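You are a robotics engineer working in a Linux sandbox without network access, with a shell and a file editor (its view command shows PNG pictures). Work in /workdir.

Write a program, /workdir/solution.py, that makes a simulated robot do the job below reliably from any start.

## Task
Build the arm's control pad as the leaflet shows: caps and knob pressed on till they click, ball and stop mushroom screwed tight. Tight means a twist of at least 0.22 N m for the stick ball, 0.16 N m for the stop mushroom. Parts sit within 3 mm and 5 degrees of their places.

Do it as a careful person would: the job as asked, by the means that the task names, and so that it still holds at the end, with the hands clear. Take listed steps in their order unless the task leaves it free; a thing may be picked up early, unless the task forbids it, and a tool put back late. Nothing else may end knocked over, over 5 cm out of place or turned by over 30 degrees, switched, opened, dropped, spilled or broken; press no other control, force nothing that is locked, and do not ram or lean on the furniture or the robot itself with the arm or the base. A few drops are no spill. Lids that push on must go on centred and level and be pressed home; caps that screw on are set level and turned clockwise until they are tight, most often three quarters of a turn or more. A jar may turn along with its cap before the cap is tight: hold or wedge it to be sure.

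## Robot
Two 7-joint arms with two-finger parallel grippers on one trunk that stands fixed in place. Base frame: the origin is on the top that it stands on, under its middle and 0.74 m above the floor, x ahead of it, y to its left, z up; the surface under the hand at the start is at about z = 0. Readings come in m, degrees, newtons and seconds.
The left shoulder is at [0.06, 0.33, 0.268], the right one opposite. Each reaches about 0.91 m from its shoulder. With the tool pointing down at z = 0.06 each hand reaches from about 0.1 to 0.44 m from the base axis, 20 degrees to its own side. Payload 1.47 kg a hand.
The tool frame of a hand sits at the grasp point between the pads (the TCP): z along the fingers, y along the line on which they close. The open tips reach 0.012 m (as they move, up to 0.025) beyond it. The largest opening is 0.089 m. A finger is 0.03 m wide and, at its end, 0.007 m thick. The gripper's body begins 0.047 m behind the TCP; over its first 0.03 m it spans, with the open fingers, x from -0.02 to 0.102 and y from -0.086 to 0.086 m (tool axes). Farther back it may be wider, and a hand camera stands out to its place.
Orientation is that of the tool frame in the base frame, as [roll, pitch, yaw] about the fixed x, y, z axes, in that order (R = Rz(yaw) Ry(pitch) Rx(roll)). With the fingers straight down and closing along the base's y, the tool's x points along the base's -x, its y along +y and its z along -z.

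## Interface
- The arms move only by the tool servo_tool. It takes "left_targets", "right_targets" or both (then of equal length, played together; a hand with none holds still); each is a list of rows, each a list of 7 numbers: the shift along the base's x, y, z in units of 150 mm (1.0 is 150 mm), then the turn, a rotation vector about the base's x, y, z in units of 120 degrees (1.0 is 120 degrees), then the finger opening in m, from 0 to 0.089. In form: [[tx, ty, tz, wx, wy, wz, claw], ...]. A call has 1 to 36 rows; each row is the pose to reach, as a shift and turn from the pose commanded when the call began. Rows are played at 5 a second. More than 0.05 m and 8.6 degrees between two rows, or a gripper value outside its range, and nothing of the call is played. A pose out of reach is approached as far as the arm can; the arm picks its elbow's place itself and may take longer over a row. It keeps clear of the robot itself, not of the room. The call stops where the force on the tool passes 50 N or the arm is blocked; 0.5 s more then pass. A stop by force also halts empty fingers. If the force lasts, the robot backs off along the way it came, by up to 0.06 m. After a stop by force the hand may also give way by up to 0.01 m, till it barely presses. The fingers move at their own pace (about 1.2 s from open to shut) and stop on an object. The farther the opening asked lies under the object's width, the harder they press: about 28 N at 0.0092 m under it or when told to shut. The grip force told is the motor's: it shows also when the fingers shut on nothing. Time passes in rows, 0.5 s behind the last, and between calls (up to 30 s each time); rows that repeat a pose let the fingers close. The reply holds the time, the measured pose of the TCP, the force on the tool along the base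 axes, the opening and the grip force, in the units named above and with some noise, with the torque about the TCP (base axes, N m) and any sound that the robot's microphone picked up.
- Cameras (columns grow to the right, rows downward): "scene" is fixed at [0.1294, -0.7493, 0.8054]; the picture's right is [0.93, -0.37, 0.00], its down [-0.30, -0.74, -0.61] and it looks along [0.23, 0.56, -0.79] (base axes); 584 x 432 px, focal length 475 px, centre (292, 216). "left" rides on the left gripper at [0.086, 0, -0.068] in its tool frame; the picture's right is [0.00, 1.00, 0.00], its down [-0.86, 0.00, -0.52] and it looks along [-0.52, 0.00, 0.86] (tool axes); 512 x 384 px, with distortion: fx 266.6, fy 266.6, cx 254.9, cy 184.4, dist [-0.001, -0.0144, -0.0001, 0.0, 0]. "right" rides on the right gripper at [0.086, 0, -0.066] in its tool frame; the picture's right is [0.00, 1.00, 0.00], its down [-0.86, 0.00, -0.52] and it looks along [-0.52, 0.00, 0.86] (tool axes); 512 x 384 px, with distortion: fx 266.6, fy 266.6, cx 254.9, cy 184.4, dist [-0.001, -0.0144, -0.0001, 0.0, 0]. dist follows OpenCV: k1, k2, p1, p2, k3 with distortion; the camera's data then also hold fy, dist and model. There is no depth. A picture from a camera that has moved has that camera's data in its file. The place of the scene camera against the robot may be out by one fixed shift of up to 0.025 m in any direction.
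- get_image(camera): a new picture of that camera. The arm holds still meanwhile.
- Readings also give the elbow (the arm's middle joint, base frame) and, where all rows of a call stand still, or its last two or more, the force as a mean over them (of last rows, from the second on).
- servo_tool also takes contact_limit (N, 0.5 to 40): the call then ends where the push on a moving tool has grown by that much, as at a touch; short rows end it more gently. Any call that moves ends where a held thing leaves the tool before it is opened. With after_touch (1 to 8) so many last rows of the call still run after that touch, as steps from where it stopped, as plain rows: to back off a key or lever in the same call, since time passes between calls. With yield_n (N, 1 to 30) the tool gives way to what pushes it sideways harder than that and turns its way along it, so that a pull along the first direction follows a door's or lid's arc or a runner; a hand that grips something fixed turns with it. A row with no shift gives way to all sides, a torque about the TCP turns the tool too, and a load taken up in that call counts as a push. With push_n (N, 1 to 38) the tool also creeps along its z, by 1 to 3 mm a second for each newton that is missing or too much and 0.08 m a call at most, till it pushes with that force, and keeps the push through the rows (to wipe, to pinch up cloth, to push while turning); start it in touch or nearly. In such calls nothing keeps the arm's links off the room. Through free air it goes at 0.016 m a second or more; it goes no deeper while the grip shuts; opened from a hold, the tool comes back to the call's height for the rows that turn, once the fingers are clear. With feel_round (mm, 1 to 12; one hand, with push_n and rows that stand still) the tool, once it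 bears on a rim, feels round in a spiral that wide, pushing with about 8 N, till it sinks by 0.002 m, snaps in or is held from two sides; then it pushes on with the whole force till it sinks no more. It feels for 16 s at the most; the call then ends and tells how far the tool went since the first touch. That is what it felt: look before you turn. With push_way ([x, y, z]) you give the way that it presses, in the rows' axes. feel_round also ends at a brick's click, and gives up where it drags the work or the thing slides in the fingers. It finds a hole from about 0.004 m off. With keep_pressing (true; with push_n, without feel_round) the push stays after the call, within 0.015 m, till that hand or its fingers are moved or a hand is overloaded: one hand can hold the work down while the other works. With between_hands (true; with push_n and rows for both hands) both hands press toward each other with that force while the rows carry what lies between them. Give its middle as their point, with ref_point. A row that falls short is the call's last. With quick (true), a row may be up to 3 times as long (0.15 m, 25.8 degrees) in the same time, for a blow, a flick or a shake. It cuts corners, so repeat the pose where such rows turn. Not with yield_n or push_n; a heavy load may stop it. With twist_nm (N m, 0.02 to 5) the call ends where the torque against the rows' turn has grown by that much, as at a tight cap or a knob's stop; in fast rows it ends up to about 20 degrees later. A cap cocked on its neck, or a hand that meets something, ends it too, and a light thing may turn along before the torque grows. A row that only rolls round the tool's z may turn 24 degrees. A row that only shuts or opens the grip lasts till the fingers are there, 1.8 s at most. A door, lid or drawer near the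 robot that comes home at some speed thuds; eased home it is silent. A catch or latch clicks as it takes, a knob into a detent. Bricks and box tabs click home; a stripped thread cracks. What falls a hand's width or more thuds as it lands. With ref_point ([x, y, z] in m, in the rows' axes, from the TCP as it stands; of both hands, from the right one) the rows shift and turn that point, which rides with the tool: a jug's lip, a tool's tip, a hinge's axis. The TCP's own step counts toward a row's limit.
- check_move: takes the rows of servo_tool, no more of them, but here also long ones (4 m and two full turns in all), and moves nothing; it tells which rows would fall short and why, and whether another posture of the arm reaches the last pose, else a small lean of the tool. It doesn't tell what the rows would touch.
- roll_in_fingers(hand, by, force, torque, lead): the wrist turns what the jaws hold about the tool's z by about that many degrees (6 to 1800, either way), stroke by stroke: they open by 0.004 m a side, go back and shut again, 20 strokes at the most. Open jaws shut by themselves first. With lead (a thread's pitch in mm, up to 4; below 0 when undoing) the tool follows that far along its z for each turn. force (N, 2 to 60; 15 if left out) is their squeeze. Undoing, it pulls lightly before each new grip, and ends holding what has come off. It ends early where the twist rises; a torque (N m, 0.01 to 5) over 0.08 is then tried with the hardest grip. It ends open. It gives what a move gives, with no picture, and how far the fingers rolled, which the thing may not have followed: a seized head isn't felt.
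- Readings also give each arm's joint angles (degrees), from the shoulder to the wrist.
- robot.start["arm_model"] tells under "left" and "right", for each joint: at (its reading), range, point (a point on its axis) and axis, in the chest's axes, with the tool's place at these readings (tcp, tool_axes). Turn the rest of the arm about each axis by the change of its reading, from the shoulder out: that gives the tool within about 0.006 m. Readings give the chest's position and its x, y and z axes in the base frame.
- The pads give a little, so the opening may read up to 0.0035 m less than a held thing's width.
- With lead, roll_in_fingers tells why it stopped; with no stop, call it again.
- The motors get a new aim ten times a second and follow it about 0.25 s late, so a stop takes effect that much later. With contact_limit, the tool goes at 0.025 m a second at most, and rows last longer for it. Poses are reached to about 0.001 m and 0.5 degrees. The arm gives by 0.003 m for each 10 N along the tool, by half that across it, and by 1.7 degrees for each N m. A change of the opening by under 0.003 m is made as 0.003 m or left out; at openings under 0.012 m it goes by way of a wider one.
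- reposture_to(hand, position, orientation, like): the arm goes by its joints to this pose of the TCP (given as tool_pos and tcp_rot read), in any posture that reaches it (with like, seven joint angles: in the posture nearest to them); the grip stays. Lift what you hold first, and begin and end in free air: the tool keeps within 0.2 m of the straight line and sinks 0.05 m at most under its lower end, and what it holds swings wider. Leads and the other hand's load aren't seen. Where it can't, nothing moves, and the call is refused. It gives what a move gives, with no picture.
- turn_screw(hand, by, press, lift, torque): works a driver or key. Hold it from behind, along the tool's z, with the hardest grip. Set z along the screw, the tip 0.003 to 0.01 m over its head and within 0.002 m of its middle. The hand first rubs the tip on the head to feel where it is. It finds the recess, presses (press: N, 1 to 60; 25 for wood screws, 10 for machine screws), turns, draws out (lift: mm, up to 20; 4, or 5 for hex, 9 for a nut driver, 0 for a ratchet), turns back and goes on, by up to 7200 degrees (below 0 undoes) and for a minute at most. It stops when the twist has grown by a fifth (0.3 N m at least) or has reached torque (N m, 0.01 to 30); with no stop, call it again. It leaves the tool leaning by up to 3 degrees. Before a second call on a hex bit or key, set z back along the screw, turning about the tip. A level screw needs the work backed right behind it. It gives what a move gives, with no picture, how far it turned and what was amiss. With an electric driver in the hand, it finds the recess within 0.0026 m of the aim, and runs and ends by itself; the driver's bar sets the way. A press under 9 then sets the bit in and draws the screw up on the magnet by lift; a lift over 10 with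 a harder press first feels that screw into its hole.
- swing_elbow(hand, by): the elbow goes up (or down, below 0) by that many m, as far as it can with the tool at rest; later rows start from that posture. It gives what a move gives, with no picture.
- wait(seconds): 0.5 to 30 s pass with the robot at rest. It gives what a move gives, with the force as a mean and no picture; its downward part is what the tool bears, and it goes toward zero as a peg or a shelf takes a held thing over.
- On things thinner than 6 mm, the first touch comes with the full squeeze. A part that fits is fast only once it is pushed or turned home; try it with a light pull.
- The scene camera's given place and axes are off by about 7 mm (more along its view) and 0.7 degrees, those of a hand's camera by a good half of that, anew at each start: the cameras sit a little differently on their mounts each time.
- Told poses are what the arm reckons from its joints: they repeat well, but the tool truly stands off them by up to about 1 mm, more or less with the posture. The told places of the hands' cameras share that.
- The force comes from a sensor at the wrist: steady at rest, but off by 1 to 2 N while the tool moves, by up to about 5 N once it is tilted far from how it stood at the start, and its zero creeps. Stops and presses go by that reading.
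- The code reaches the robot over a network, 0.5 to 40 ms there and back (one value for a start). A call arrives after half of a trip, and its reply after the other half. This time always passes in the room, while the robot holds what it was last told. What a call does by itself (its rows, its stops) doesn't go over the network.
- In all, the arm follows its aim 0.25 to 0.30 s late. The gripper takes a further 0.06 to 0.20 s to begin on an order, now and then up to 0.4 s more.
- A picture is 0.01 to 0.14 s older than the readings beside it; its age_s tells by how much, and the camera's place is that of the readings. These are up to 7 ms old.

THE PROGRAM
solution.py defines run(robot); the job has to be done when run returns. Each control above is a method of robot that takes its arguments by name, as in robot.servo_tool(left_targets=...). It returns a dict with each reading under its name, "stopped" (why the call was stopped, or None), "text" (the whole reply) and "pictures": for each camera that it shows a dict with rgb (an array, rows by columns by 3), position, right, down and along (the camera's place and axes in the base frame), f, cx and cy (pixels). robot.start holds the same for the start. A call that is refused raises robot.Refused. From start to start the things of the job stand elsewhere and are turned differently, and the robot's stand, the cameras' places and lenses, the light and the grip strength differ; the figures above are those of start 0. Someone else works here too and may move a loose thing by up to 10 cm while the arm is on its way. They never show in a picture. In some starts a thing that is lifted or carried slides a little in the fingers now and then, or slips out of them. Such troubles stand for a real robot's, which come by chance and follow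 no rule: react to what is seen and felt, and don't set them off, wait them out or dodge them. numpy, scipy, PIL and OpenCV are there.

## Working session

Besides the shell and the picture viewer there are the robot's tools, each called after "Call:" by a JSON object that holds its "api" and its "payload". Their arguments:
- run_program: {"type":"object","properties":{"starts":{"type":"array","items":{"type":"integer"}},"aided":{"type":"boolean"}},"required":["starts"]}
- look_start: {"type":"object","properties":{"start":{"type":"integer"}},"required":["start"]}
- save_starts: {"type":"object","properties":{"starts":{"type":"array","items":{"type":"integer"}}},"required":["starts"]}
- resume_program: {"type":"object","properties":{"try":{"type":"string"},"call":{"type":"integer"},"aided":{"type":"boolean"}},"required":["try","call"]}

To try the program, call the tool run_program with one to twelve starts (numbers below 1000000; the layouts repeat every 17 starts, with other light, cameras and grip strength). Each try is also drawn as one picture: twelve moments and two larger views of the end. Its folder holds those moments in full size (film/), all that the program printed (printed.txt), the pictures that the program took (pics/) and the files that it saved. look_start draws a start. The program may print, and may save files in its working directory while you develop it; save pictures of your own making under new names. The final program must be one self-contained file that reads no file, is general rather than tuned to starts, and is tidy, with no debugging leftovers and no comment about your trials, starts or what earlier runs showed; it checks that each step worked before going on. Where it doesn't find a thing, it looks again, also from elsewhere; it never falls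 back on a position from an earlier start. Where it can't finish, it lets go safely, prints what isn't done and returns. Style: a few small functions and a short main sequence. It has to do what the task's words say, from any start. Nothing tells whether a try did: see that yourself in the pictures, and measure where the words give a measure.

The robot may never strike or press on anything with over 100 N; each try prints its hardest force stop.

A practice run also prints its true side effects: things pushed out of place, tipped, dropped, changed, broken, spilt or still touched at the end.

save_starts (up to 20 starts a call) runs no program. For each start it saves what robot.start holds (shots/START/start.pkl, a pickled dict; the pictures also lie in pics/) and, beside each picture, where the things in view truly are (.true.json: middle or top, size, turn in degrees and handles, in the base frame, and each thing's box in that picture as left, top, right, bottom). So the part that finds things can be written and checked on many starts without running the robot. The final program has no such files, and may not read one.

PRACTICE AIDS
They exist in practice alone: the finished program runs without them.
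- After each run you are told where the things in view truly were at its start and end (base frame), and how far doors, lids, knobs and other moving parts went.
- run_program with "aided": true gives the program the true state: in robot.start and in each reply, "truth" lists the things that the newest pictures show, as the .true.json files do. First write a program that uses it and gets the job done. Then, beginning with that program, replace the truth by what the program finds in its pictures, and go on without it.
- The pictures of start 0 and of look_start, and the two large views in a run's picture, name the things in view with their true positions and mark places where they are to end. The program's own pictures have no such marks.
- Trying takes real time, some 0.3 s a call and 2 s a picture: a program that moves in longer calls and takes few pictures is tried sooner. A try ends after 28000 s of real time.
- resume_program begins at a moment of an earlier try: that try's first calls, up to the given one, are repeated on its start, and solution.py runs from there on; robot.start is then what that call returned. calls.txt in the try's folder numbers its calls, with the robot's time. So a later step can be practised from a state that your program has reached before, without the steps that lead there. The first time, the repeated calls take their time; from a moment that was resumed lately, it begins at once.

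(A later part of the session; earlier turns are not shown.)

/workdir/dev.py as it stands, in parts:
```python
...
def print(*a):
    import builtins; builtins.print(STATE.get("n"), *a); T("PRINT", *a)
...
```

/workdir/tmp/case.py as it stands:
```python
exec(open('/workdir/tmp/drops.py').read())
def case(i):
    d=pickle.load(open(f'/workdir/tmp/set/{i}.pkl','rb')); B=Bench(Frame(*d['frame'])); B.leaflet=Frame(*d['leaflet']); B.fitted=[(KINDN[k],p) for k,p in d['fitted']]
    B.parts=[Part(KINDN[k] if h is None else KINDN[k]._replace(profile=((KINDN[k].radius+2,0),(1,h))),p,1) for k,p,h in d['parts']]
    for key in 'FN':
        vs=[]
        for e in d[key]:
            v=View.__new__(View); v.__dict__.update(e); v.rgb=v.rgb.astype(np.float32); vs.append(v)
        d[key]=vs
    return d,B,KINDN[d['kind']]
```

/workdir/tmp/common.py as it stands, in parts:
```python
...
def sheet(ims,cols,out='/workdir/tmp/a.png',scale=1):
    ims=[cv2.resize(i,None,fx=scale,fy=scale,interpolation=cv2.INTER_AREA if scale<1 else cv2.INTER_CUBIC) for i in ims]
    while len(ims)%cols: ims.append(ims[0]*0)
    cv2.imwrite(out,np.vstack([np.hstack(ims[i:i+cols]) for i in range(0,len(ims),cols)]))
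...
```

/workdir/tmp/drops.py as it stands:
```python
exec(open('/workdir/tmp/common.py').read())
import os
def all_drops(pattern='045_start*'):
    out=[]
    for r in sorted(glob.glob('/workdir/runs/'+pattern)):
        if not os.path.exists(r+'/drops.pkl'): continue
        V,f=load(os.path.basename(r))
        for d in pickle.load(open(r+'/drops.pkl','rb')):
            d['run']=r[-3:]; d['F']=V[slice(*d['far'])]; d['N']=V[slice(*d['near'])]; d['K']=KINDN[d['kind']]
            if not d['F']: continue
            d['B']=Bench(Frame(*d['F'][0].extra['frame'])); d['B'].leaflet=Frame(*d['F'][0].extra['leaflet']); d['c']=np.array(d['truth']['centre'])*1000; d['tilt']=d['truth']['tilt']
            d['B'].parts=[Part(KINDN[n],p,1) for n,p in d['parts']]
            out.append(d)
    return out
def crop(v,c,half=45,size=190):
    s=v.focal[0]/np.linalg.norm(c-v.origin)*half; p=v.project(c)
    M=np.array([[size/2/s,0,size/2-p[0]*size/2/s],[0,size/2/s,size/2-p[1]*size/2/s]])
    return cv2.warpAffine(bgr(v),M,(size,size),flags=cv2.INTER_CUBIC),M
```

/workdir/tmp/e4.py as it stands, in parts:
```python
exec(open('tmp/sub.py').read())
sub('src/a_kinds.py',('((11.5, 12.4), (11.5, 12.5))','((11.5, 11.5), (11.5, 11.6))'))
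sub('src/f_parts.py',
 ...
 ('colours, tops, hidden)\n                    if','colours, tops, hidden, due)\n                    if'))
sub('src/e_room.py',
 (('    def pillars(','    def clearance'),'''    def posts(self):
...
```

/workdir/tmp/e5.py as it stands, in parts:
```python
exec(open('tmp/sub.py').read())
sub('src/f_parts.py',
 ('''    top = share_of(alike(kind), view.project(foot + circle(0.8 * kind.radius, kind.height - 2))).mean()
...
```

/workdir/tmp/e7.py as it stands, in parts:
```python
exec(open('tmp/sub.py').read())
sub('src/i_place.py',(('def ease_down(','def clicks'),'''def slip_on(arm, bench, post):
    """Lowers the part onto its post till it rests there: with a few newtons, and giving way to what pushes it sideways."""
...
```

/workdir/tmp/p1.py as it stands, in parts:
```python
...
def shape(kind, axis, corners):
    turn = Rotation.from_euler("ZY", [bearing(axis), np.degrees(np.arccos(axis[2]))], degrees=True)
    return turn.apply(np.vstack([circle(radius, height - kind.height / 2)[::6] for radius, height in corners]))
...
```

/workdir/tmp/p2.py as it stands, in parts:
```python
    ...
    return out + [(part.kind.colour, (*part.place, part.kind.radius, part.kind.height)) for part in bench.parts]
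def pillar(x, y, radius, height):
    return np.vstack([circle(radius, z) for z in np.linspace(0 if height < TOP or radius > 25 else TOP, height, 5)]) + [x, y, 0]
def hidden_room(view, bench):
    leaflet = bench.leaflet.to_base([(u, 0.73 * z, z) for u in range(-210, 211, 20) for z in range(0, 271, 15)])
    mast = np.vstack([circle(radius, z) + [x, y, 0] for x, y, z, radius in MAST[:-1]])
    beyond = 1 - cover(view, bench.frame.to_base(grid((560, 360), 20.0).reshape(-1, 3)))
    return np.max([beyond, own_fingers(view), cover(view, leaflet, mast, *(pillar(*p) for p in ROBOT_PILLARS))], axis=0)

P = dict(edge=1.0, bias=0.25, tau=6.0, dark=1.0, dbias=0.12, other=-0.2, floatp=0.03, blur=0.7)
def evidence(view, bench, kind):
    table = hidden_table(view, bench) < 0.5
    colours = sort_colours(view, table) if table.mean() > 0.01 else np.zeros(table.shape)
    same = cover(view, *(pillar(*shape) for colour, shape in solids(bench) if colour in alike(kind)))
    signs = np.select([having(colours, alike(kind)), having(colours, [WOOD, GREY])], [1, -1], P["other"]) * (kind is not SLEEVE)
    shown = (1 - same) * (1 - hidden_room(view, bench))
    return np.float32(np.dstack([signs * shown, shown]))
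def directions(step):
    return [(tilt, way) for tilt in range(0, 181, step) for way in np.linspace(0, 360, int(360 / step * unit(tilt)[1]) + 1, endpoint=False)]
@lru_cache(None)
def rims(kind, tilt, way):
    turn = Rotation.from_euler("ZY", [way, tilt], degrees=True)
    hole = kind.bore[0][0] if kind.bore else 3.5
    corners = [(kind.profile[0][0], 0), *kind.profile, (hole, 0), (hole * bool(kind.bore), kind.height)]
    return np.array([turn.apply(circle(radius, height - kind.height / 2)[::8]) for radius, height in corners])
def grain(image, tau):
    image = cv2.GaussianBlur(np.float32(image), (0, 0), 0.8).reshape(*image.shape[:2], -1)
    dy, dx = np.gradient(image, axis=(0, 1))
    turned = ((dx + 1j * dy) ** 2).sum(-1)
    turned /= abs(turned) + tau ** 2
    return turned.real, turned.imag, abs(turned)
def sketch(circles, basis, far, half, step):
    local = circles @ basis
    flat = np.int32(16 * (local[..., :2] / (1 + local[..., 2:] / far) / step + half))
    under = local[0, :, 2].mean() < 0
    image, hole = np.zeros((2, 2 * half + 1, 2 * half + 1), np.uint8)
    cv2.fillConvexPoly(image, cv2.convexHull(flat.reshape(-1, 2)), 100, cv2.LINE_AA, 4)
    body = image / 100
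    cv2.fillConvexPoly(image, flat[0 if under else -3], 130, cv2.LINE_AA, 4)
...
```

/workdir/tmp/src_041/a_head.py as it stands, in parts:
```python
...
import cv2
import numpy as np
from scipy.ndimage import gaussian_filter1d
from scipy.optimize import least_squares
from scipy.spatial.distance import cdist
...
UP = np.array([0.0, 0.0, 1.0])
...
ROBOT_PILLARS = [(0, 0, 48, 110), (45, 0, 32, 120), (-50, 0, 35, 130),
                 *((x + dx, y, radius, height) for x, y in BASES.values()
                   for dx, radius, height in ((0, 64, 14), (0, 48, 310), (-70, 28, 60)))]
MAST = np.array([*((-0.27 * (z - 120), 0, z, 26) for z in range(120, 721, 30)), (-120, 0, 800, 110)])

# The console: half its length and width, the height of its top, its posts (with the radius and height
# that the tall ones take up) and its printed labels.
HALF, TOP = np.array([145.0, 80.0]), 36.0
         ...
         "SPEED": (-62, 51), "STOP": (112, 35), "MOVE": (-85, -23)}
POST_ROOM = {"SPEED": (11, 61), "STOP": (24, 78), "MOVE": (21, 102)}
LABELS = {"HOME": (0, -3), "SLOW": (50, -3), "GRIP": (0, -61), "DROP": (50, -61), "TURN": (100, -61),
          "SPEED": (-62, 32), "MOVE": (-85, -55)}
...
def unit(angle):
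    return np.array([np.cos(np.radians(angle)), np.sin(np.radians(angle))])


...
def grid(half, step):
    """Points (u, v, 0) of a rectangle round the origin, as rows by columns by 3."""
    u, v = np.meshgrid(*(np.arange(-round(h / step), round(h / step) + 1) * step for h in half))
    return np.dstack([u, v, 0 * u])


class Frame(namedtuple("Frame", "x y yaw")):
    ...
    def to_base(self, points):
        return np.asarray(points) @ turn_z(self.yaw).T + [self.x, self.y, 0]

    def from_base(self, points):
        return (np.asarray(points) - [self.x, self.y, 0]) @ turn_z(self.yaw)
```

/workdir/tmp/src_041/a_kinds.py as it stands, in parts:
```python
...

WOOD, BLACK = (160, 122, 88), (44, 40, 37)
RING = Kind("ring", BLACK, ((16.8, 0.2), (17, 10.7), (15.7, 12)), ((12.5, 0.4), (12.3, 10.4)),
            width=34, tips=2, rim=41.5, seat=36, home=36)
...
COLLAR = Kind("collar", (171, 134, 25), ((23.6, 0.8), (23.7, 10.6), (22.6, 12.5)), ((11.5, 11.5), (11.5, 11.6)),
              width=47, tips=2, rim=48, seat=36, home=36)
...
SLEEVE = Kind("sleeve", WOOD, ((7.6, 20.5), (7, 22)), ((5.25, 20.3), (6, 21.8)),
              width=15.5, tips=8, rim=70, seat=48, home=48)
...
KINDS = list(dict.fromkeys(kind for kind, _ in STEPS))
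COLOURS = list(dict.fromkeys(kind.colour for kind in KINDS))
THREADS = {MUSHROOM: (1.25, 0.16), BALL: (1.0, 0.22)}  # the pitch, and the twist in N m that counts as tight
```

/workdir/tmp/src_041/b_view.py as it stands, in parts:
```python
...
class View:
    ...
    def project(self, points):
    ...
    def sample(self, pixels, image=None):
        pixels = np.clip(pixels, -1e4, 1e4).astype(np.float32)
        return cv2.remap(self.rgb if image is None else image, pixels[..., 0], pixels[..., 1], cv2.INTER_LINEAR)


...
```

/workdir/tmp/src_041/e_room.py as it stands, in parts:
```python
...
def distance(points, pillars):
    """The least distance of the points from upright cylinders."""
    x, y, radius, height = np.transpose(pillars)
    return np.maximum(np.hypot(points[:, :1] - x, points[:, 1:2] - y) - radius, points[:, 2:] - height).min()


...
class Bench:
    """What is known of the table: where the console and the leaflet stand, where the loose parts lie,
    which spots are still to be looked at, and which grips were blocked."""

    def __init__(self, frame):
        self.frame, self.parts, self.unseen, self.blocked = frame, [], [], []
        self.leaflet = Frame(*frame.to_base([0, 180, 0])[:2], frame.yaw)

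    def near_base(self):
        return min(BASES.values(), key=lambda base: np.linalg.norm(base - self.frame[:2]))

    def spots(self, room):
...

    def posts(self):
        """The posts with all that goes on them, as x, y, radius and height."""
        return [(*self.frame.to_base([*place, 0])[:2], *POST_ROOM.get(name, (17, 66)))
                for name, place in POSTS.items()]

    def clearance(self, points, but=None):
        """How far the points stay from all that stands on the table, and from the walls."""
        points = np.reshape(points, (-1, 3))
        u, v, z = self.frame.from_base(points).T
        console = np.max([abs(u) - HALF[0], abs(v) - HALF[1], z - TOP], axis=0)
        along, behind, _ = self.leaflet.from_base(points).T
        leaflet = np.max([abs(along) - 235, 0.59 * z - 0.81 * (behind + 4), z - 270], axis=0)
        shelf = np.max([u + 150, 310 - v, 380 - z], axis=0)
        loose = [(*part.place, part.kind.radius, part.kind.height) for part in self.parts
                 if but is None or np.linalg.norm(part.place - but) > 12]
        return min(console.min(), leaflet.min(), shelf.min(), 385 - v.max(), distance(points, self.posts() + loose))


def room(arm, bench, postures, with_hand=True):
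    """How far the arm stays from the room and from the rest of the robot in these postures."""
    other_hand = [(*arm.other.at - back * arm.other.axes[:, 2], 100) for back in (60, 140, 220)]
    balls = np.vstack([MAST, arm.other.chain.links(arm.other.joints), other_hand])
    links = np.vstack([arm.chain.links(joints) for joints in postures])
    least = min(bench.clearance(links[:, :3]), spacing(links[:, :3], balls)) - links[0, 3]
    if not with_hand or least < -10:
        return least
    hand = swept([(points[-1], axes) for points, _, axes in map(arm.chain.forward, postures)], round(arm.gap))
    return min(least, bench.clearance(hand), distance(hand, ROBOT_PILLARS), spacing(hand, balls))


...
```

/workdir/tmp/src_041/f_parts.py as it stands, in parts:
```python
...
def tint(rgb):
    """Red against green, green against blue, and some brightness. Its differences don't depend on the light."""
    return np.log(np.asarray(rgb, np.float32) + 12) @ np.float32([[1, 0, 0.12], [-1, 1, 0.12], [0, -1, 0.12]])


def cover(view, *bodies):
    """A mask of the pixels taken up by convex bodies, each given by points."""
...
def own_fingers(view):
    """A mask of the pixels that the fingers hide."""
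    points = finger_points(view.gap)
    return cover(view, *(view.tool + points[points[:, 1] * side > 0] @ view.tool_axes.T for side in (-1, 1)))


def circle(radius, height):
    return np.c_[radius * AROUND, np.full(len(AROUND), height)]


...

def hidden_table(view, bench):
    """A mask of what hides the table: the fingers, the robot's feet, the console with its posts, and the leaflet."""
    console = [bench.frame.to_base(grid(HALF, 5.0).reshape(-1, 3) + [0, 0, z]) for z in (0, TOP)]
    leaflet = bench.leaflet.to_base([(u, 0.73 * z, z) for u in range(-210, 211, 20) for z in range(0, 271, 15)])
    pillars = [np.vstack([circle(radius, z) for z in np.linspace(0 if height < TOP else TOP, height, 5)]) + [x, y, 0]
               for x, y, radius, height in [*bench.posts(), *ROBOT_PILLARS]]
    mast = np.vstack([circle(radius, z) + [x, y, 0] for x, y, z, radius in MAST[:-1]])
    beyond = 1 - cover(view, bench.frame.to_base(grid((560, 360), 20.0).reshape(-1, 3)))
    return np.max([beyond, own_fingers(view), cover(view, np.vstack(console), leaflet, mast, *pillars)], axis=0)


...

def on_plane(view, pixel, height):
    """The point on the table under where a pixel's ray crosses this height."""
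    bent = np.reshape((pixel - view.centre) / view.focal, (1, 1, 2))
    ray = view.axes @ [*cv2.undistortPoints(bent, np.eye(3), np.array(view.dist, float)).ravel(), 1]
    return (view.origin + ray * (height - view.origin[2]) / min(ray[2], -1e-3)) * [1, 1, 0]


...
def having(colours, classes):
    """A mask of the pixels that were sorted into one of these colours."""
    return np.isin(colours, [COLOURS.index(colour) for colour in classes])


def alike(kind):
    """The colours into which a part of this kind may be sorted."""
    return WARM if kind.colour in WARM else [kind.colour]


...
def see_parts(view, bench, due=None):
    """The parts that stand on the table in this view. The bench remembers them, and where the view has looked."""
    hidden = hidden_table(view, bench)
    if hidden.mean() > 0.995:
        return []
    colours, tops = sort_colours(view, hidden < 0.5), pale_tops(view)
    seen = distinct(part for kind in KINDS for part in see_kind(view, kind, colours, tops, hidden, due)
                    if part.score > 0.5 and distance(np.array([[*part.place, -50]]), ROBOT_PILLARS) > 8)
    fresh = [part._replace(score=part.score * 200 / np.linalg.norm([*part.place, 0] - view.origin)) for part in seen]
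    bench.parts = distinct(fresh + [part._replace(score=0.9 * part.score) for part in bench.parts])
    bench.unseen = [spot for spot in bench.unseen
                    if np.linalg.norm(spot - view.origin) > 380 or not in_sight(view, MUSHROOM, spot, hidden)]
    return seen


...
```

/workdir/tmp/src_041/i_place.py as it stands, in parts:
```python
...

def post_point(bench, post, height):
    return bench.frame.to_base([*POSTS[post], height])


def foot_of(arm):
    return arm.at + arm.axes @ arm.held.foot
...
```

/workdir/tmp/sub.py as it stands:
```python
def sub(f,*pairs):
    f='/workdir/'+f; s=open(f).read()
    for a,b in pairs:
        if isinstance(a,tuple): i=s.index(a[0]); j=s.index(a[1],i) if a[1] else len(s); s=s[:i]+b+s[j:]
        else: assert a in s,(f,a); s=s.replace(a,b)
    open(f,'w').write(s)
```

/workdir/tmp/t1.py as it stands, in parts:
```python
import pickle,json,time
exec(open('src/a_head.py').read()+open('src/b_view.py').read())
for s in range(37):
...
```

```bash
cd /workdir; cp -r src tmp/src_before_recovery; cat > tmp/e1.py <<'EOF'
exec(open('tmp/sub.py').read())
sub('src/a_head.py',
('''# The console: half its length and width, the height of its top, its posts (with the radius and height
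# that the tall ones take up) and its printed labels.''','''# The console: half its length and width, the height of its top, its posts (with the radii and heights
# that they take up with all their parts and bare) and its printed labels.'''),
('''POST_ROOM = {"SPEED": (11, 61), "STOP": (24, 78), "MOVE": (21, 102)}
''','''FULL = dict.fromkeys(POSTS, (17, 66)) | {"SPEED": (11, 61), "STOP": (24, 78), "MOVE": (21, 102)}
BARE = dict.fromkeys(POSTS, [(12, 42), (4, 52)]) | {"SPEED": [(6, 51)], "STOP": [(11.5, 48), (4, 60)],
                                                    "MOVE": [(5, 80)]}
'''),
('import numpy as np\n','import numpy as np\nfrom numpy.lib.stride_tricks import sliding_window_view\n'))
sub('src/a_kinds.py',
('WOOD, BLACK = (160, 122, 88), (44, 40, 37)','WOOD, GREY, BLACK = (160, 122, 88), (135, 148, 144), (44, 40, 37)'),
('COLOURS = list(dict.fromkeys(kind.colour for kind in KINDS))','COLOURS = [*dict.fromkeys(kind.colour for kind in KINDS), GREY]'))
sub('src/e_room.py',
('''    """What is known of the table: where the console and the leaflet stand, where the loose parts lie,
    which spots are still to be looked at, and which grips were blocked."""
''','''    """What is known of the table: where the console and the leaflet stand, which steps are done, where the
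    loose parts stand, which spots are still to be looked at, and which grips were blocked."""
'''),
('self.frame, self.parts, self.unseen, self.blocked = frame, [], [], []','self.frame, self.done, self.parts, self.unseen, self.blocked = frame, [], [], [], []'),
(('    def posts(self):','        points = np.reshape'),'''    def floor(self, points):
        """The height of the table or of the console's top under the points."""
        return TOP * (abs(self.frame.from_base(points)[..., :2]) < HALF).all(-1)

    def post(self, name, height=0.0):
        return self.frame.to_base([*POSTS[name], height])

    def posts(self):
        """The posts with all that goes on them, as x, y, radius and height."""
        return [(*self.post(name)[:2], *FULL[name]) for name in POSTS]

    def fittings(self):
        """The bare posts and the parts fitted so far, as x, y, radius and height, each with its colour."""
        bare = {(*self.post(name)[:2], radius, height): BLACK if radius > 10 else GREY
                for name in POSTS for radius, height in BARE[name]}
        return bare | {(*self.post(name)[:2], kind.radius, kind.home + kind.height): kind.colour
                       for kind, name in self.done}

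    def loose(self, but=None):
        """The loose parts but for the one at a place, as x, y, radius and height, each with its colour."""
        return {(*part.place, part.kind.radius, part.kind.height): part.kind.colour for part in self.parts
                if but is None or np.linalg.norm(part.place - but) > 12}

    def clearance(self, points, but=None, posts=None):
        """How far the points stay from all that stands on the table, and from the walls."""
'''),
(('        loose = [(*part.place','\n\ndef room('),'''        pillars = [*(posts or self.posts()), *self.loose(but)]
        return min(console.min(), leaflet.min(), shelf.min(), 385 - v.max(), distance(points, pillars))
'''))
sub('src/f_parts.py',
(('def hidden_table(','def on_plane('),'''def pillar(x, y, radius, height):
    """Points round an upright cylinder, from the table up or, for a tall one, from the console's top."""
    return np.vstack([circle(radius, z) for z in np.linspace(0 if height < TOP else TOP, height, 5)]) + [x, y, 0]


def hidden_room(view, bench):
    """A mask of the fingers, the robot's feet and mast, the leaflet, and all that lies beyond the table."""
    leaflet = bench.leaflet.to_base([(u, 0.73 * z, z) for u in range(-210, 211, 20) for z in range(0, 271, 15)])
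    mast = np.vstack([circle(radius, z) + [x, y, 0] for x, y, z, radius in MAST[:-1]])
    beyond = 1 - cover(view, bench.frame.to_base(grid((560, 360), 20.0).reshape(-1, 3)))
    feet = [pillar(*foot) for foot in ROBOT_PILLARS]
    return np.max([beyond, own_fingers(view), cover(view, leaflet, mast, *feet)], axis=0)


def hidden_table(view, bench):
    """A mask of all that is not the table or a loose part on it."""
    console = np.vstack([bench.frame.to_base(grid(HALF, 5.0).reshape(-1, 3) + [0, 0, z]) for z in (0, TOP)])
    return np.maximum(hidden_room(view, bench), cover(view, console, *(pillar(*post) for post in bench.posts())))


def sort_colours(view, table, colours):
    """For each pixel the nearest of the colours, judged against the table round it."""
    plain = np.where(table[..., None], view.rgb, np.median(view.rgb[table], axis=0)).astype(np.uint8)
    light = cv2.resize(cv2.medianBlur(plain[::4, ::4].copy(), 31), plain.shape[1::-1])
    seen = tint(cv2.GaussianBlur(view.rgb, (0, 0), 0.7) * WOOD / (light + 1.0))
    shades = tint([np.multiply(colour, shade) + glare for colour in colours for shade, glare in looks(colour)])
    return ((shades ** 2).sum(1) - 2 * seen @ shades.T).argmin(-1) // 4


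def looks(colour):
    """How much of a colour, and how much white with it, may be seen in shade and in glare."""
    if colour in (WOOD, GREY):
        return (0.62, 0), (0.8, 0), (1, 0), (1.2, 0)
    return ((0.8, 0), (0.9, 0), (1, 0), (1.2, 0)) if min(colour) > 100 else ((0.55, 0), (1, 0), (1.15, -10), (1, 40))


'''),
('sort_colours(view, hidden < 0.5), pale','sort_colours(view, hidden < 0.5, COLOURS[:-1]), pale'))
s=open('src/i_place.py').read()
s=s.replace('''def post_point(bench, post, height):
    return bench.frame.to_base([*POSTS[post], height])


''','').replace('post_point(bench, post, ','bench.post(post, ')
open('src/i_place.py','w').write(s)
EOF
python3 tmp/e1.py
cat > src/j_fallen.py <<'EOF'


# ---------------------------------------------------------------- seeing a part that has fallen

# A part that may lie anyhow: how well it fits the pictures, its middle, its tilt and the bearing in which it is tilted.
Fallen = namedtuple("Fallen", "kind score middle tilt way")
ROUGH_LIES = [(0, 0), (180, 0), *product((50, 130), range(0, 360, 90)), *product([90], range(0, 180, 45))]


def lies(step):
    """Tilts with their bearings, spread evenly by this step."""
    return [(tilt, way) for tilt in range(0, 181, step)
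            for way in np.linspace(0, 360, int(360 / step * unit(tilt)[1]) + 1, endpoint=False)]


@lru_cache(None)
def rims(kind, tilt, way):
    """Circles on a tilted part, from its middle: its underside, its profile, and the mouths of its hole."""
    hole = kind.bore[0][0] if kind.bore else 3.5
    corners = [(kind.profile[0][0], 0), *kind.profile, (hole, 0), (hole if kind.bore else 0, kind.height)]
    turn = Rotation.from_euler("ZY", [way, tilt], degrees=True).as_matrix()
    return np.array([circle(radius, height - kind.height / 2)[::8] for radius, height in corners]) @ turn.T


def grain(image, noise):
    """For each pixel the direction of the edge there, as the cosine and sine of twice its angle, and its weight."""
    dy, dx = np.gradient(np.atleast_3d(cv2.GaussianBlur(np.float32(image), (0, 0), 0.8)), axis=(0, 1))
    doubled = ((dx + 1j * dy) ** 2).sum(-1)
    doubled /= abs(doubled) + noise ** 2
    return doubled.real, doubled.imag, abs(doubled)


def sketch(circles, far, half):
    """A part's body, edges and hole as seen along z from so far away. All lengths are in pixels."""
    flat = np.int32(16 * (circles[..., :2] / (1 + circles[..., 2:] / far) + half))
    face, mouth = flat[[0, -2] if circles[0, :, 2].mean() < 0 else [-3, -1]]
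    body, end, hole = np.zeros((3, 2 * half + 1, 2 * half + 1), np.uint8)
    for image, corners in (body, cv2.convexHull(flat.reshape(-1, 2))), (end, face), (hole, mouth):
        cv2.fillConvexPoly(image, corners, 100 * bool(np.ptp(corners, axis=0).any()), cv2.LINE_AA, 4)
    return np.float32([body / 100 - hole / 100, *grain((body + 0.3 * end) * (1 - hole / 100), 10), hole / 100])


def evidence(view, bench, kind):
    """For each pixel whether its colour speaks for a stray part of this kind or against it, and whether it counts."""
    table = hidden_table(view, bench) < 0.5
    colours = sort_colours(view, table | (table.mean() < 0.005), COLOURS)
    signs = np.select([having(colours, alike(kind)), having(colours, [WOOD, GREY])], [1, -1], -0.2)
    known = [pillar(*shape) for shape, colour in (bench.fittings() | bench.loose()).items() if colour in alike(kind)]
    counts = (1 - cover(view, *known)) * (1 - hidden_room(view, bench))
    return np.float32(np.dstack([signs * counts * (kind is not SLEEVE), counts]))


def rewards(view, signs, kind, pixels, step):
    """What a sketch's body, edges and hole gain at these pixels, which lie a step apart on the part."""
    (colour, counts), rgb = view.sample(pixels, signs).transpose(2, 0, 1), view.sample(pixels)
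    grey = rgb.mean(-1)
    dark = np.clip(1 - (grey + 5) / (cv2.medianBlur(np.uint8(grey), int(16 / step) | 1) + 5.0), -0.1, 0.5) - 0.12
    cos, sin, _ = grain(1.6 * rgb - grey[..., None], step * np.median(view.rgb[::8, ::8]) / 18)
    edge = counts * step / (14 * kind.radius)
    return np.float32([colour * step ** 2 / (np.pi * kind.radius ** 2), cos * edge, sin * edge, -0.25 * edge,
                       dark * counts * step ** 2 / 38 * (not kind.bore)])


def agreement(view, signs, kind, middles, shapes, step):
    """How well each of the shapes, put at each of the middles, fits a view."""
    centre = middles.mean(0)
    far = np.linalg.norm(centre - view.origin) / step
    axes = Rotation.align_vectors([centre - view.origin], [UP])[0].as_matrix()
    local = (middles - centre) @ axes / step
    shifts = np.int32(np.round(local[:, :2] / (1 + local[:, 2:] / far)))
    half, slack = int((np.hypot(kind.radius, kind.height / 2) + 2) / step), abs(shifts).max()
    layers = rewards(view, signs, kind, view.project(centre + grid([half + slack] * 2, 1) * step @ axes.T), step)
    sketches = np.array([sketch(shape @ axes / step, far, half) for shape in shapes])
    fits = np.tensordot(sliding_window_view(layers, sketches.shape[1:])[0], sketches, ([2, 3, 4], [1, 2, 3]))
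    return fits[shifts[:, 1] + slack, shifts[:, 0] + slack]


def match(sights, bench, kind, centre, reach, options, step):
    """The place within reach of the centre, and the lie, that fit all views best and rest on what is below."""
    middles = centre + list(product(*(np.arange(-each, each + 0.01, 1.5 * step) for each in reach)))
    shapes = np.array([rims(kind, *lie) for lie in options])
    scores = np.mean([agreement(view, signs, kind, middles, shapes, step) for view, signs in sights], axis=0)
    aloft = (middles[:, 2] - bench.floor(middles))[:, None] + shapes[..., 2].min((1, 2))
    scores -= np.interp(aloft, [-6, -0.5, 0.5, 3], [0.5, 0, 0, 0.03])
    place, lie = np.unravel_index(scores.argmax(), scores.shape)
    return Fallen(kind, scores[place, lie], middles[place], *options[lie])


def scan(sights, bench, kind, spot):
    """The best matches for a stray part on the table and on the console round a spot."""
    tiles = spot * [1, 1, 0] + grid((120, 120), 48.0).reshape(-1, 3)
    found = [match(sights, bench, kind, tile + (floor + 19) * UP, (24, 24, 12), ROUGH_LIES, STEP)
             for tile in tiles for floor in set(bench.floor(tile + grid((24, 24), 24.0)).flat)]
    return sorted(found, key=lambda fallen: -fallen.score)


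def fit_closely(sights, bench, kind, centre):
    rough = match(sights, bench, kind, centre, (11, 11, 11), lies(30), 1.2)
    return match(sights, bench, kind, rough.middle, (4, 4, 5), lies(15), 0.7)
STEP = 2.0
EOF
./build.sh final; sed -i 's/B.fitted=/B.done=/' tmp/case.py; cat tmp/common.py | head -20
cat > tmp/t46.py <<'EOF'
exec(open('/workdir/tmp/case.py').read())
from multiprocessing import Pool
cv2.setNumThreads(1)
def one(i):
    d,B,K=case(i); t=time.time()
    if len(d['N'])<2 or d['c'][2]<0: return ''
    f=fit_closely([(v,evidence(v,B,K)) for v in d['N']],B,K,d['c']+[4,-3,4]); e=np.linalg.norm(f.middle-d['c']); tl=f.tilt
    bad=abs(abs(90-tl)-abs(90-d['tilt'])) if K in (RING,COLLAR,SLEEVE) else abs(tl-d['tilt'])
    return f"{i} {d['kind'][:6]} t{d['tilt']}>{tl:.0f} s{f.score:.2f} e{e:.1f}"+(' BAD' if e>3.5 or bad>16 else '')
if __name__=='__main__':
    idx=eval(sys.argv[1]); t=time.time()
    with Pool(2) as p: R=p.map(one,idx,1)
    print('; '.join(R)); print(sum('BAD' in r for r in R),'bad',round(time.time()-t))
EOF
export OMP_NUM_THREADS=1; python3 tmp/t46.py "range(8)"
```

```text
1414 solution.py
import pickle,json,time,glob,sys
exec(''.join(open(f).read() for f in sorted(glob.glob('/workdir/src/*.py'))))
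np.set_printoptions(suppress=True,precision=2,linewidth=190)
def load(run):
    d=pickle.load(open(glob.glob(f'/workdir/runs/{run}*/log.pkl')[0],'rb')); out=[]
    for e in d['views']:
        p=dict(e['picture']); p['rgb']=cv2.imdecode(p['rgb'],1)
        v=View(p,e['tool'],e['tool_axes'],e['gap']).mounted(d['mounts'][e['side']]); v.truth=e['truth']; v.tag=e['tag']; v.call=e['call']; v.side=e['side']; v.extra=e.get('extra'); out.append(v)
    return out,Frame(*d['frame'])
def bgr(v): return v.rgb.astype(np.uint8)[...,::-1].copy()
def sheet(ims,cols,out='/workdir/tmp/a.png',scale=1):
    ims=[cv2.resize(i,None,fx=scale,fy=scale,interpolation=cv2.INTER_AREA if scale<1 else cv2.INTER_CUBIC) for i in ims]
    while len(ims)%cols: ims.append(ims[0]*0)
    cv2.imwrite(out,np.vstack([np.hstack(ims[i:i+cols]) for i in range(0,len(ims),cols)]))
RUNS=['025_start0','027_start5','027_start16','029_start2','029_start3','029_start4','029_start6','029_start7','029_start12']
def truths(V):
    T={}
    for v in V:
        for t in v.truth or []:
            if t['size'][0]<0.06: T[tuple(t['centre'])]=t['name'].split()[1]
0 white  t26>30 s1.44 e0.9; 1 purple t0>0 s2.17 e0.8; 2 green  t0>0 s2.07 e0.9; 3 amber  t0>0 s2.32 e2.2; 4 blue c t0>0 s2.25 e1.2; 5 knob t0>0 s2.21 e1.1; 6 collar t44>45 s2.07 e1.0; 7 mushro t0>0 s1.82 e1.4
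0 bad 8
```

```bash
cd /workdir; export OMP_NUM_THREADS=1; python3 tmp/t46.py "range(82)"
cat > tmp/t47.py <<'EOF'
exec(open('/workdir/tmp/case.py').read())
from multiprocessing import Pool
cv2.setNumThreads(1)
for a in sys.argv[2:]: exec(a)
def one(i):
    d,B,K=case(i); t=time.time()
    if len(d['F'])<2 or d['c'][2]<0: return ''
    spot=d['spot']*[1,1,0]
    if abs(spot-d['c'])[:2].max()>140: return f"{i} far"
    F=scan([(v,evidence(v,B,K)) for v in d['F']],B,K,spot); E=[np.linalg.norm((f.middle-d['c'])[:2]) for f in F]
    good=next(((j,f) for j,(f,e) in enumerate(zip(F,E)) if e<10),None); wrong=next(f for f,e in zip(F,E) if e>35)
    return f"{i} {d['kind'][:6]} "+(f"r{good[0]} s{good[1].score:.2f} dz{good[1].middle[2]-d['c'][2]:.0f}" if good else 'MISS')+f" w{wrong.score:.2f}"
if __name__=='__main__':
    idx=eval(sys.argv[1]); t=time.time()
    with Pool(2) as p: R=p.map(one,idx,1)
    print('; '.join(R)); print(round(time.time()-t))
EOF
python3 tmp/t47.py "range(6)"
```

```text
0 white  t26>30 s1.44 e0.9; 1 purple t0>0 s2.17 e0.8; 2 green  t0>0 s2.07 e0.9; 3 amber  t0>0 s2.32 e2.2; 4 blue c t0>0 s2.25 e1.2; 5 knob t0>0 s2.21 e1.1; 6 collar t44>45 s2.07 e1.0; 7 mushro t0>0 s1.82 e1.4; 8 dust d t0>0 s1.70 e0.8; 9 sleeve t0>165 s0.22 e4.1 BAD; 10 ball t133>135 s1.63 e1.4; 11 amber  t0>0 s2.22 e0.6; 12 collar t20>15 s2.36 e0.7; 13 mushro t178>180 s2.25 e0.8; 14 dust d t0>0 s1.70 e0.8; 15 sleeve t0>165 s0.59 e2.8; 16 ball t0>0 s1.66 e0.8; 17 ring t0>0 s1.19 e1.3; 18 white  t180>180 s2.24 e0.9; 19 purple t0>15 s2.16 e0.9; 20 green  t0>0 s2.22 e1.2; 21 amber  t143>150 s2.28 e1.0; 22 blue c t180>180 s2.68 e0.9; 23 knob t0>0 s1.97 e0.8; 24 collar t0>0 s2.49 e1.7; 25 mushro t0>0 s1.92 e1.9; 26 dust d t0>0 s1.63 e1.6; 27 ball t159>165 s2.05 e1.3; 28 ring t12>165 s1.13 e0.7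; 29 white  t90>90 s0.89 e0.9; 30 green  t180>180 s2.32 e1.0; 31 amber  t0>0 s2.20 e0.7; 32 blue c t180>180 s2.64 e1.0; 33 knob t0>0 s2.22 e1.0; 34 collar t180>0 s2.47 e1.0; 35 dust d t180>180 s2.11 e0.8; 36 sleeve t90>90 s0.41 e4.1 BAD; 37 ball t132>135 s2.01 e0.8; 38 ring t13>15 s1.00 e0.6; 39 white  t180>180 s1.33 e1.1; 40 purple t180>180 s2.75 e1.0; 41 amber  t49>45 s2.05 e1.5; 42 blue c t0>0 s2.15 e1.1; 43 knob t17>15 s2.40 e1.2; 44 collar t0>0 s2.51 e1.0; 45 mushro t180>180 s2.19 e0.7; 46 dust d t0>0 s1.69 e1.1; 47 sleeve t0>165 s1.27 e3.2; 48 ball t159>165 s2.09 e1.2; 49 amber  t27>15 s2.21 e1.1; 50 blue c t0>15 s1.52 e2.6; 51 knob t90>90 s2.19 e0.9; 52 collar t180>0 s2.43 e1.6; 53 dust d t0>0 s1.47 e1.0; 54 sleeve t0>180 s0.93 e2.0; ; 56 ring t0>0 s1.24 e0.8; 57 ring t0>0 s1.11 e1.4; 58 white  t138>135 s0.86 e1.1; 59 purple t0>15 s2.12 e1.9; 60 green  t0>0 s2.23 e1.0; 61 knob t90>90 s2.27 e1.1; 62 collar t180>0 s2.43 e1.7; 63 mushro t56>60 s1.49 e1.7; 64 dust d t0>0 s1.69 e1.0; 65 sleeve t0>165 s0.23 e4.1 BAD; 66 mushro t56>60 s1.12 e1.4; 67 dust d t0>0 s1.63 e1.0; 68 sleeve t0>165 s0.20 e3.1; 69 mushro t0>15 s1.84 e1.3; 70 dust d t0>0 s1.69 e0.8; 71 sleeve t0>15 s0.33 e2.4; 72 ball t132>135 s1.90 e0.4; 73 ring t0>0 s1.18 e0.7; 74 ring t12>180 s1.06 e3.2; 75 white  t0>15 s1.22 e1.8; 76 purple t180>180 s2.59 e0.8; 77 collar t0>0 s2.48 e1.0; 78 mushro t145>150 s2.31 e1.6; 79 dust d t0>0 s1.60 e0.6; 80 sleeve t0>180 s0.94 e1.6; 81 ball t0>15 s1.63 e1.7
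3 bad 52
0 white  r0 s1.03 dz-2 w0.14; 1 far; 2 green  r0 s1.52 dz0 w0.14; 3 amber  r0 s2.01 dz-2 w0.21; 4 blue c r0 s1.84 dz-2 w0.58; 5 knob r0 s1.40 dz0 w0.22
8
```

```bash
cd /workdir; export OMP_NUM_THREADS=1; python3 tmp/t47.py "range(82)"
```

```text
0 white  r0 s1.03 dz-2 w0.14; 1 far; 2 green  r0 s1.52 dz0 w0.14; 3 amber  r0 s2.01 dz-2 w0.21; 4 blue c r0 s1.84 dz-2 w0.58; 5 knob r0 s1.40 dz0 w0.22; 6 collar r0 s1.46 dz2 w0.00; 7 mushro r0 s1.63 dz1 w0.47; 8 dust d r0 s1.08 dz1 w0.17; 9 sleeve MISS w0.72; 10 ball r0 s0.85 dz0 w0.35; 11 amber  r0 s1.36 dz6 w0.46; 12 collar r0 s1.49 dz0 w0.02; 13 far; 14 dust d r0 s0.98 dz1 w-0.02; 15 sleeve MISS w0.51; 16 ball r0 s1.20 dz0 w0.47; 17 ring r3 s0.31 dz1 w0.51; 18 white  r0 s1.49 dz0 w0.49; 19 purple r0 s1.87 dz-2 w0.15; 20 green  r0 s1.85 dz-2 w0.41; 21 amber  r0 s1.30 dz1 w0.40; 22 blue c r0 s1.40 dz0 w0.52; 23 knob r0 s1.08 dz0 w1.01; 24 collar r0 s1.63 dz1 w-0.01; 25 mushro r0 s1.64 dz1 w0.08; 26 dust d r0 s0.96 dz1 w-0.38; 27 far; 28 ring r0 s0.49 dz-2 w-0.18; 29 far; 30 green  r0 s1.09 dz0 w0.48; 31 amber  r0 s1.78 dz-2 w-0.11; 32 blue c r0 s1.57 dz0 w0.51; 33 knob r0 s1.53 dz0 w0.01; 34 collar r0 s1.51 dz1 w-0.18; 35 far; 36 sleeve r6 s0.00 dz5 w0.66; 37 ball r0 s1.49 dz0 w0.20; 38 ring r0 s0.31 dz-3 w0.01; 39 white  r0 s0.68 dz0 w0.44; 40 far; 41 amber  r0 s1.70 dz-6 w0.06; 42 blue c r0 s1.53 dz0 w0.44; 43 knob r0 s1.64 dz-1 w0.40; 44 collar r0 s1.65 dz1 w-0.11; 45 mushro r0 s0.97 dz-1 w0.56; 46 dust d r0 s0.93 dz1 w-0.10; 47 sleeve MISS w0.50; 48 ball r0 s1.08 dz0 w-0.10; 49 amber  r0 s1.79 dz-2 w0.42; 50 far; 51 far; 52 collar r0 s1.34 dz1 w-0.19; 53 dust d r0 s0.71 dz1 w-0.07; 54 sleeve MISS w0.35; ; 56 ring r0 s0.28 dz1 w0.04; 57 ring r0 s0.26 dz1 w0.06; 58 white  r0 s0.38 dz1 w0.12; 59 purple r0 s1.75 dz-2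 w-0.01; 60 green  r0 s1.88 dz-2 w0.35; 61 knob r0 s1.25 dz-1 w0.25; 62 collar r0 s1.56 dz1 w-0.18; 63 mushro r0 s0.80 dz2 w0.48; 64 dust d r0 s0.95 dz1 w0.00; 65 sleeve r15 s-0.17 dz-1 w0.29; 66 mushro MISS w0.02; 67 dust d r0 s1.07 dz1 w-0.27; 68 sleeve r10 s-0.18 dz-1 w0.69; 69 mushro r0 s1.63 dz1 w0.03; 70 dust d r0 s1.05 dz1 w0.02; 71 sleeve r11 s-0.20 dz-1 w0.75; 72 ball r0 s1.09 dz0 w0.25; 73 ring r1 s0.18 dz1 w0.38; 74 ring r0 s0.26 dz-2 w0.20; 75 white  r0 s0.79 dz9 w0.47; 76 purple r0 s1.69 dz0 w0.31; 77 collar r0 s1.55 dz1 w-0.01; 78 mushro r0 s1.22 dz0 w0.60; 79 dust d MISS w0.18; 80 sleeve MISS w0.54; 81 far
115
```

```bash
cd /workdir; export OMP_NUM_THREADS=1; cat > tmp/t48.py <<'EOF'
exec(open('/workdir/tmp/case.py').read())
ims=[]
for i in eval(sys.argv[1]):
    d,B,K=case(i); print(i,d['kind'],d['tilt'],B.frame.from_base(d['c']).round(),B.frame.from_base(d['spot']).round(),len(d['F']),len(d['N']))
    row=[crop(v,d['c'],40,150)[0] for v in d['F']]; row+=[row[0]*0]*(4-len(row))
    row+=[crop(v,d['c'],40,150)[0] for v in d['N']]; row+=[row[0]*0]*(8-len(row)); ims+=row
sheet(ims,8)
EOF
python3 tmp/t48.py "[66,79,9,15,36,47,54,65,71]"
```

```text
66 mushroom 56 [  13. -229.   17.] [-16. -63. 140.] 4 4
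79 dust disc 0 [-240.   10.    6.] [-85. -23. 140.] 4 4
9 sleeve 0 [-85. -20.  47.] [-85. -23. 140.] 4 4
15 sleeve 0 [-20. -58.  47.] [-85. -23. 140.] 4 4
36 sleeve 90 [-41.  47.  44.] [-85. -23. 140.] 4 4
47 sleeve 0 [200. -58.  11.] [ 61. -27. 140.] 4 4
54 sleeve 0 [84. 72. 47.] [ 15.  32. 140.] 4 4
65 sleeve 0 [-85. -22.  47.] [-85. -23. 140.] 4 4
71 sleeve 0 [-84. -23.  47.] [-85. -25. 140.] 4 4
```

View /workdir/tmp/a.png

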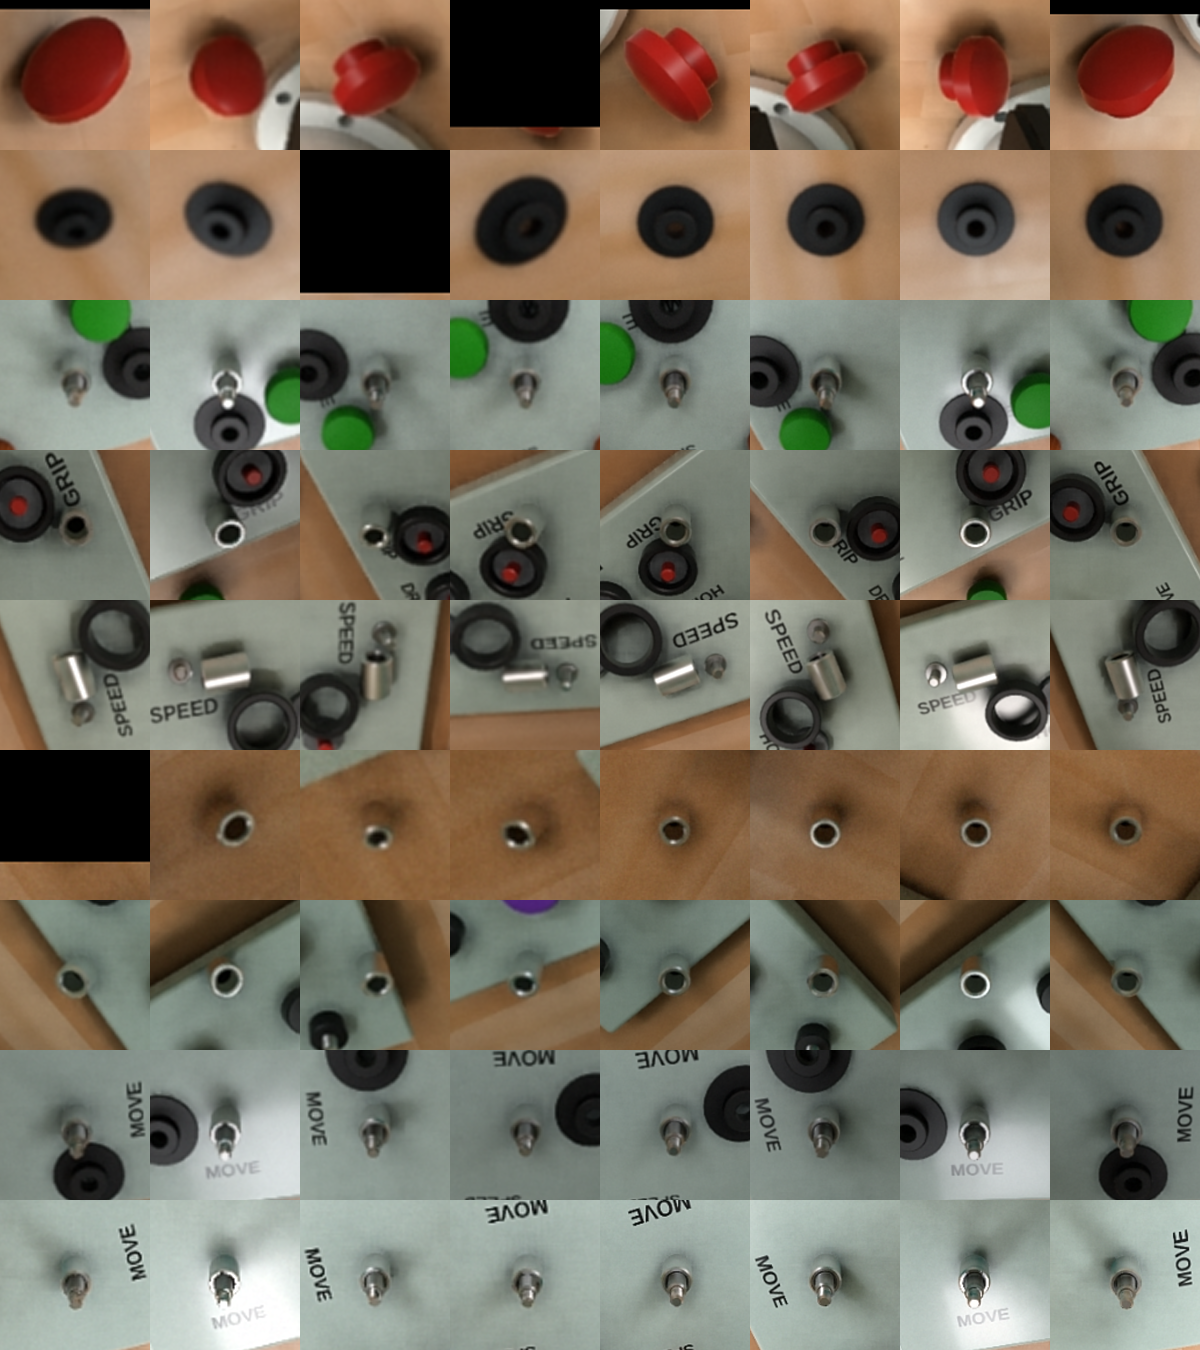

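```bash
cd /workdir; export OMP_NUM_THREADS=1; cat > tmp/e2.py <<'EOF'
exec(open('tmp/sub.py').read())
sub('src/j_fallen.py',
(('    signs = np.select(','\n\ndef rewards'),'''    own = having(colours, alike(kind)) & (kind is not SLEEVE)
    signs = np.select([own, having(colours, [WOOD, GREY])], [1, -1], OTHER) * (kind is not SLEEVE)
    known = bench.fittings() | bench.loose()
    like, unlike = (cover(view, *(pillar(*shape) for shape in known if (known[shape] in alike(kind)) == same))
                    for same in (True, False))
    counts = np.maximum(1 - unlike, cv2.dilate(np.float32(own), np.ones((7, 7)))) * (1 - like)
    counts *= 1 - hidden_room(view, bench)
    return np.float32(np.dstack([signs * counts, counts]))
'''),
('dark * counts * step ** 2 / 38 * (not kind.bore)','dark * counts * step ** 2 / 38 * (not kind.bore or 0.5 * (kind is SLEEVE))'),
('STEP = 2.0','STEP = 1.5; OTHER = -0.2'))
EOF
python3 tmp/e2.py; python3 tmp/t47.py "[0,4,10,15,17,23,28,36,38,39,45,47,54,56,57,58,63,73,74,75,78,80]"; python3 tmp/t46.py "[0,4,10,15,17,23,28,29,36,38,39,45,47,54,56,57,58,63,66,73,74,75,78,80]"
```

```text
0 white  r0 s1.14 dz-0 w0.19; 4 blue c r0 s1.99 dz-0 w0.04; 10 ball r0 s1.08 dz0 w0.19; 15 sleeve r1 s0.26 dz0 w0.41; 17 ring r1 s0.51 dz1 w0.57; 23 knob r0 s1.18 dz2 w0.02; 28 ring r0 s0.68 dz-2 w-0.06; 36 sleeve r3 s0.09 dz1 w0.20; 38 ring r0 s0.46 dz-3 w0.03; 39 white  r0 s0.99 dz-1 w0.18; 45 mushro r0 s1.12 dz-0 w0.03; 47 sleeve MISS w0.09; 54 sleeve r0 s0.23 dz-2 w0.11; 56 ring r0 s0.48 dz1 w0.09; 57 ring r0 s0.45 dz1 w0.07; 58 white  r0 s0.56 dz1 w0.20; 63 mushro r0 s0.87 dz4 w0.40; 73 ring r1 s0.40 dz1 w0.58; 74 ring r0 s0.45 dz-2 w0.03; 75 white  r0 s0.89 dz6 w0.09; 78 mushro r0 s1.33 dz-1 w0.08; 80 sleeve r1 s0.14 dz3 w0.14
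71
0 white  t26>30 s1.42 e1.0; 4 blue c t0>0 s2.25 e1.2; 10 ball t133>135 s1.72 e0.8; 15 sleeve t0>180 s1.03 e1.9; 17 ring t0>0 s1.19 e1.3; 23 knob t0>0 s1.97 e0.8; 28 ring t12>165 s1.13 e0.7; 29 white  t90>90 s0.86 e0.8; 36 sleeve t90>90 s0.46 e4.1 BAD; 38 ring t13>15 s1.00 e0.6; 39 white  t180>180 s1.38 e1.1; 45 mushro t180>180 s2.19 e0.7; 47 sleeve t0>165 s1.61 e3.2; 54 sleeve t0>180 s1.32 e2.0; 56 ring t0>0 s1.24 e0.8; 57 ring t0>0 s1.11 e1.4; 58 white  t138>135 s0.87 e1.7; 63 mushro t56>60 s1.49 e1.7; 66 mushro t56>60 s1.12 e1.4; 73 ring t0>0 s1.18 e0.7; 74 ring t12>180 s1.06 e3.2; 75 white  t0>0 s1.22 e0.8; 78 mushro t145>150 s2.31 e1.6; 80 sleeve t0>180 s1.14 e1.6
1 bad 21
```

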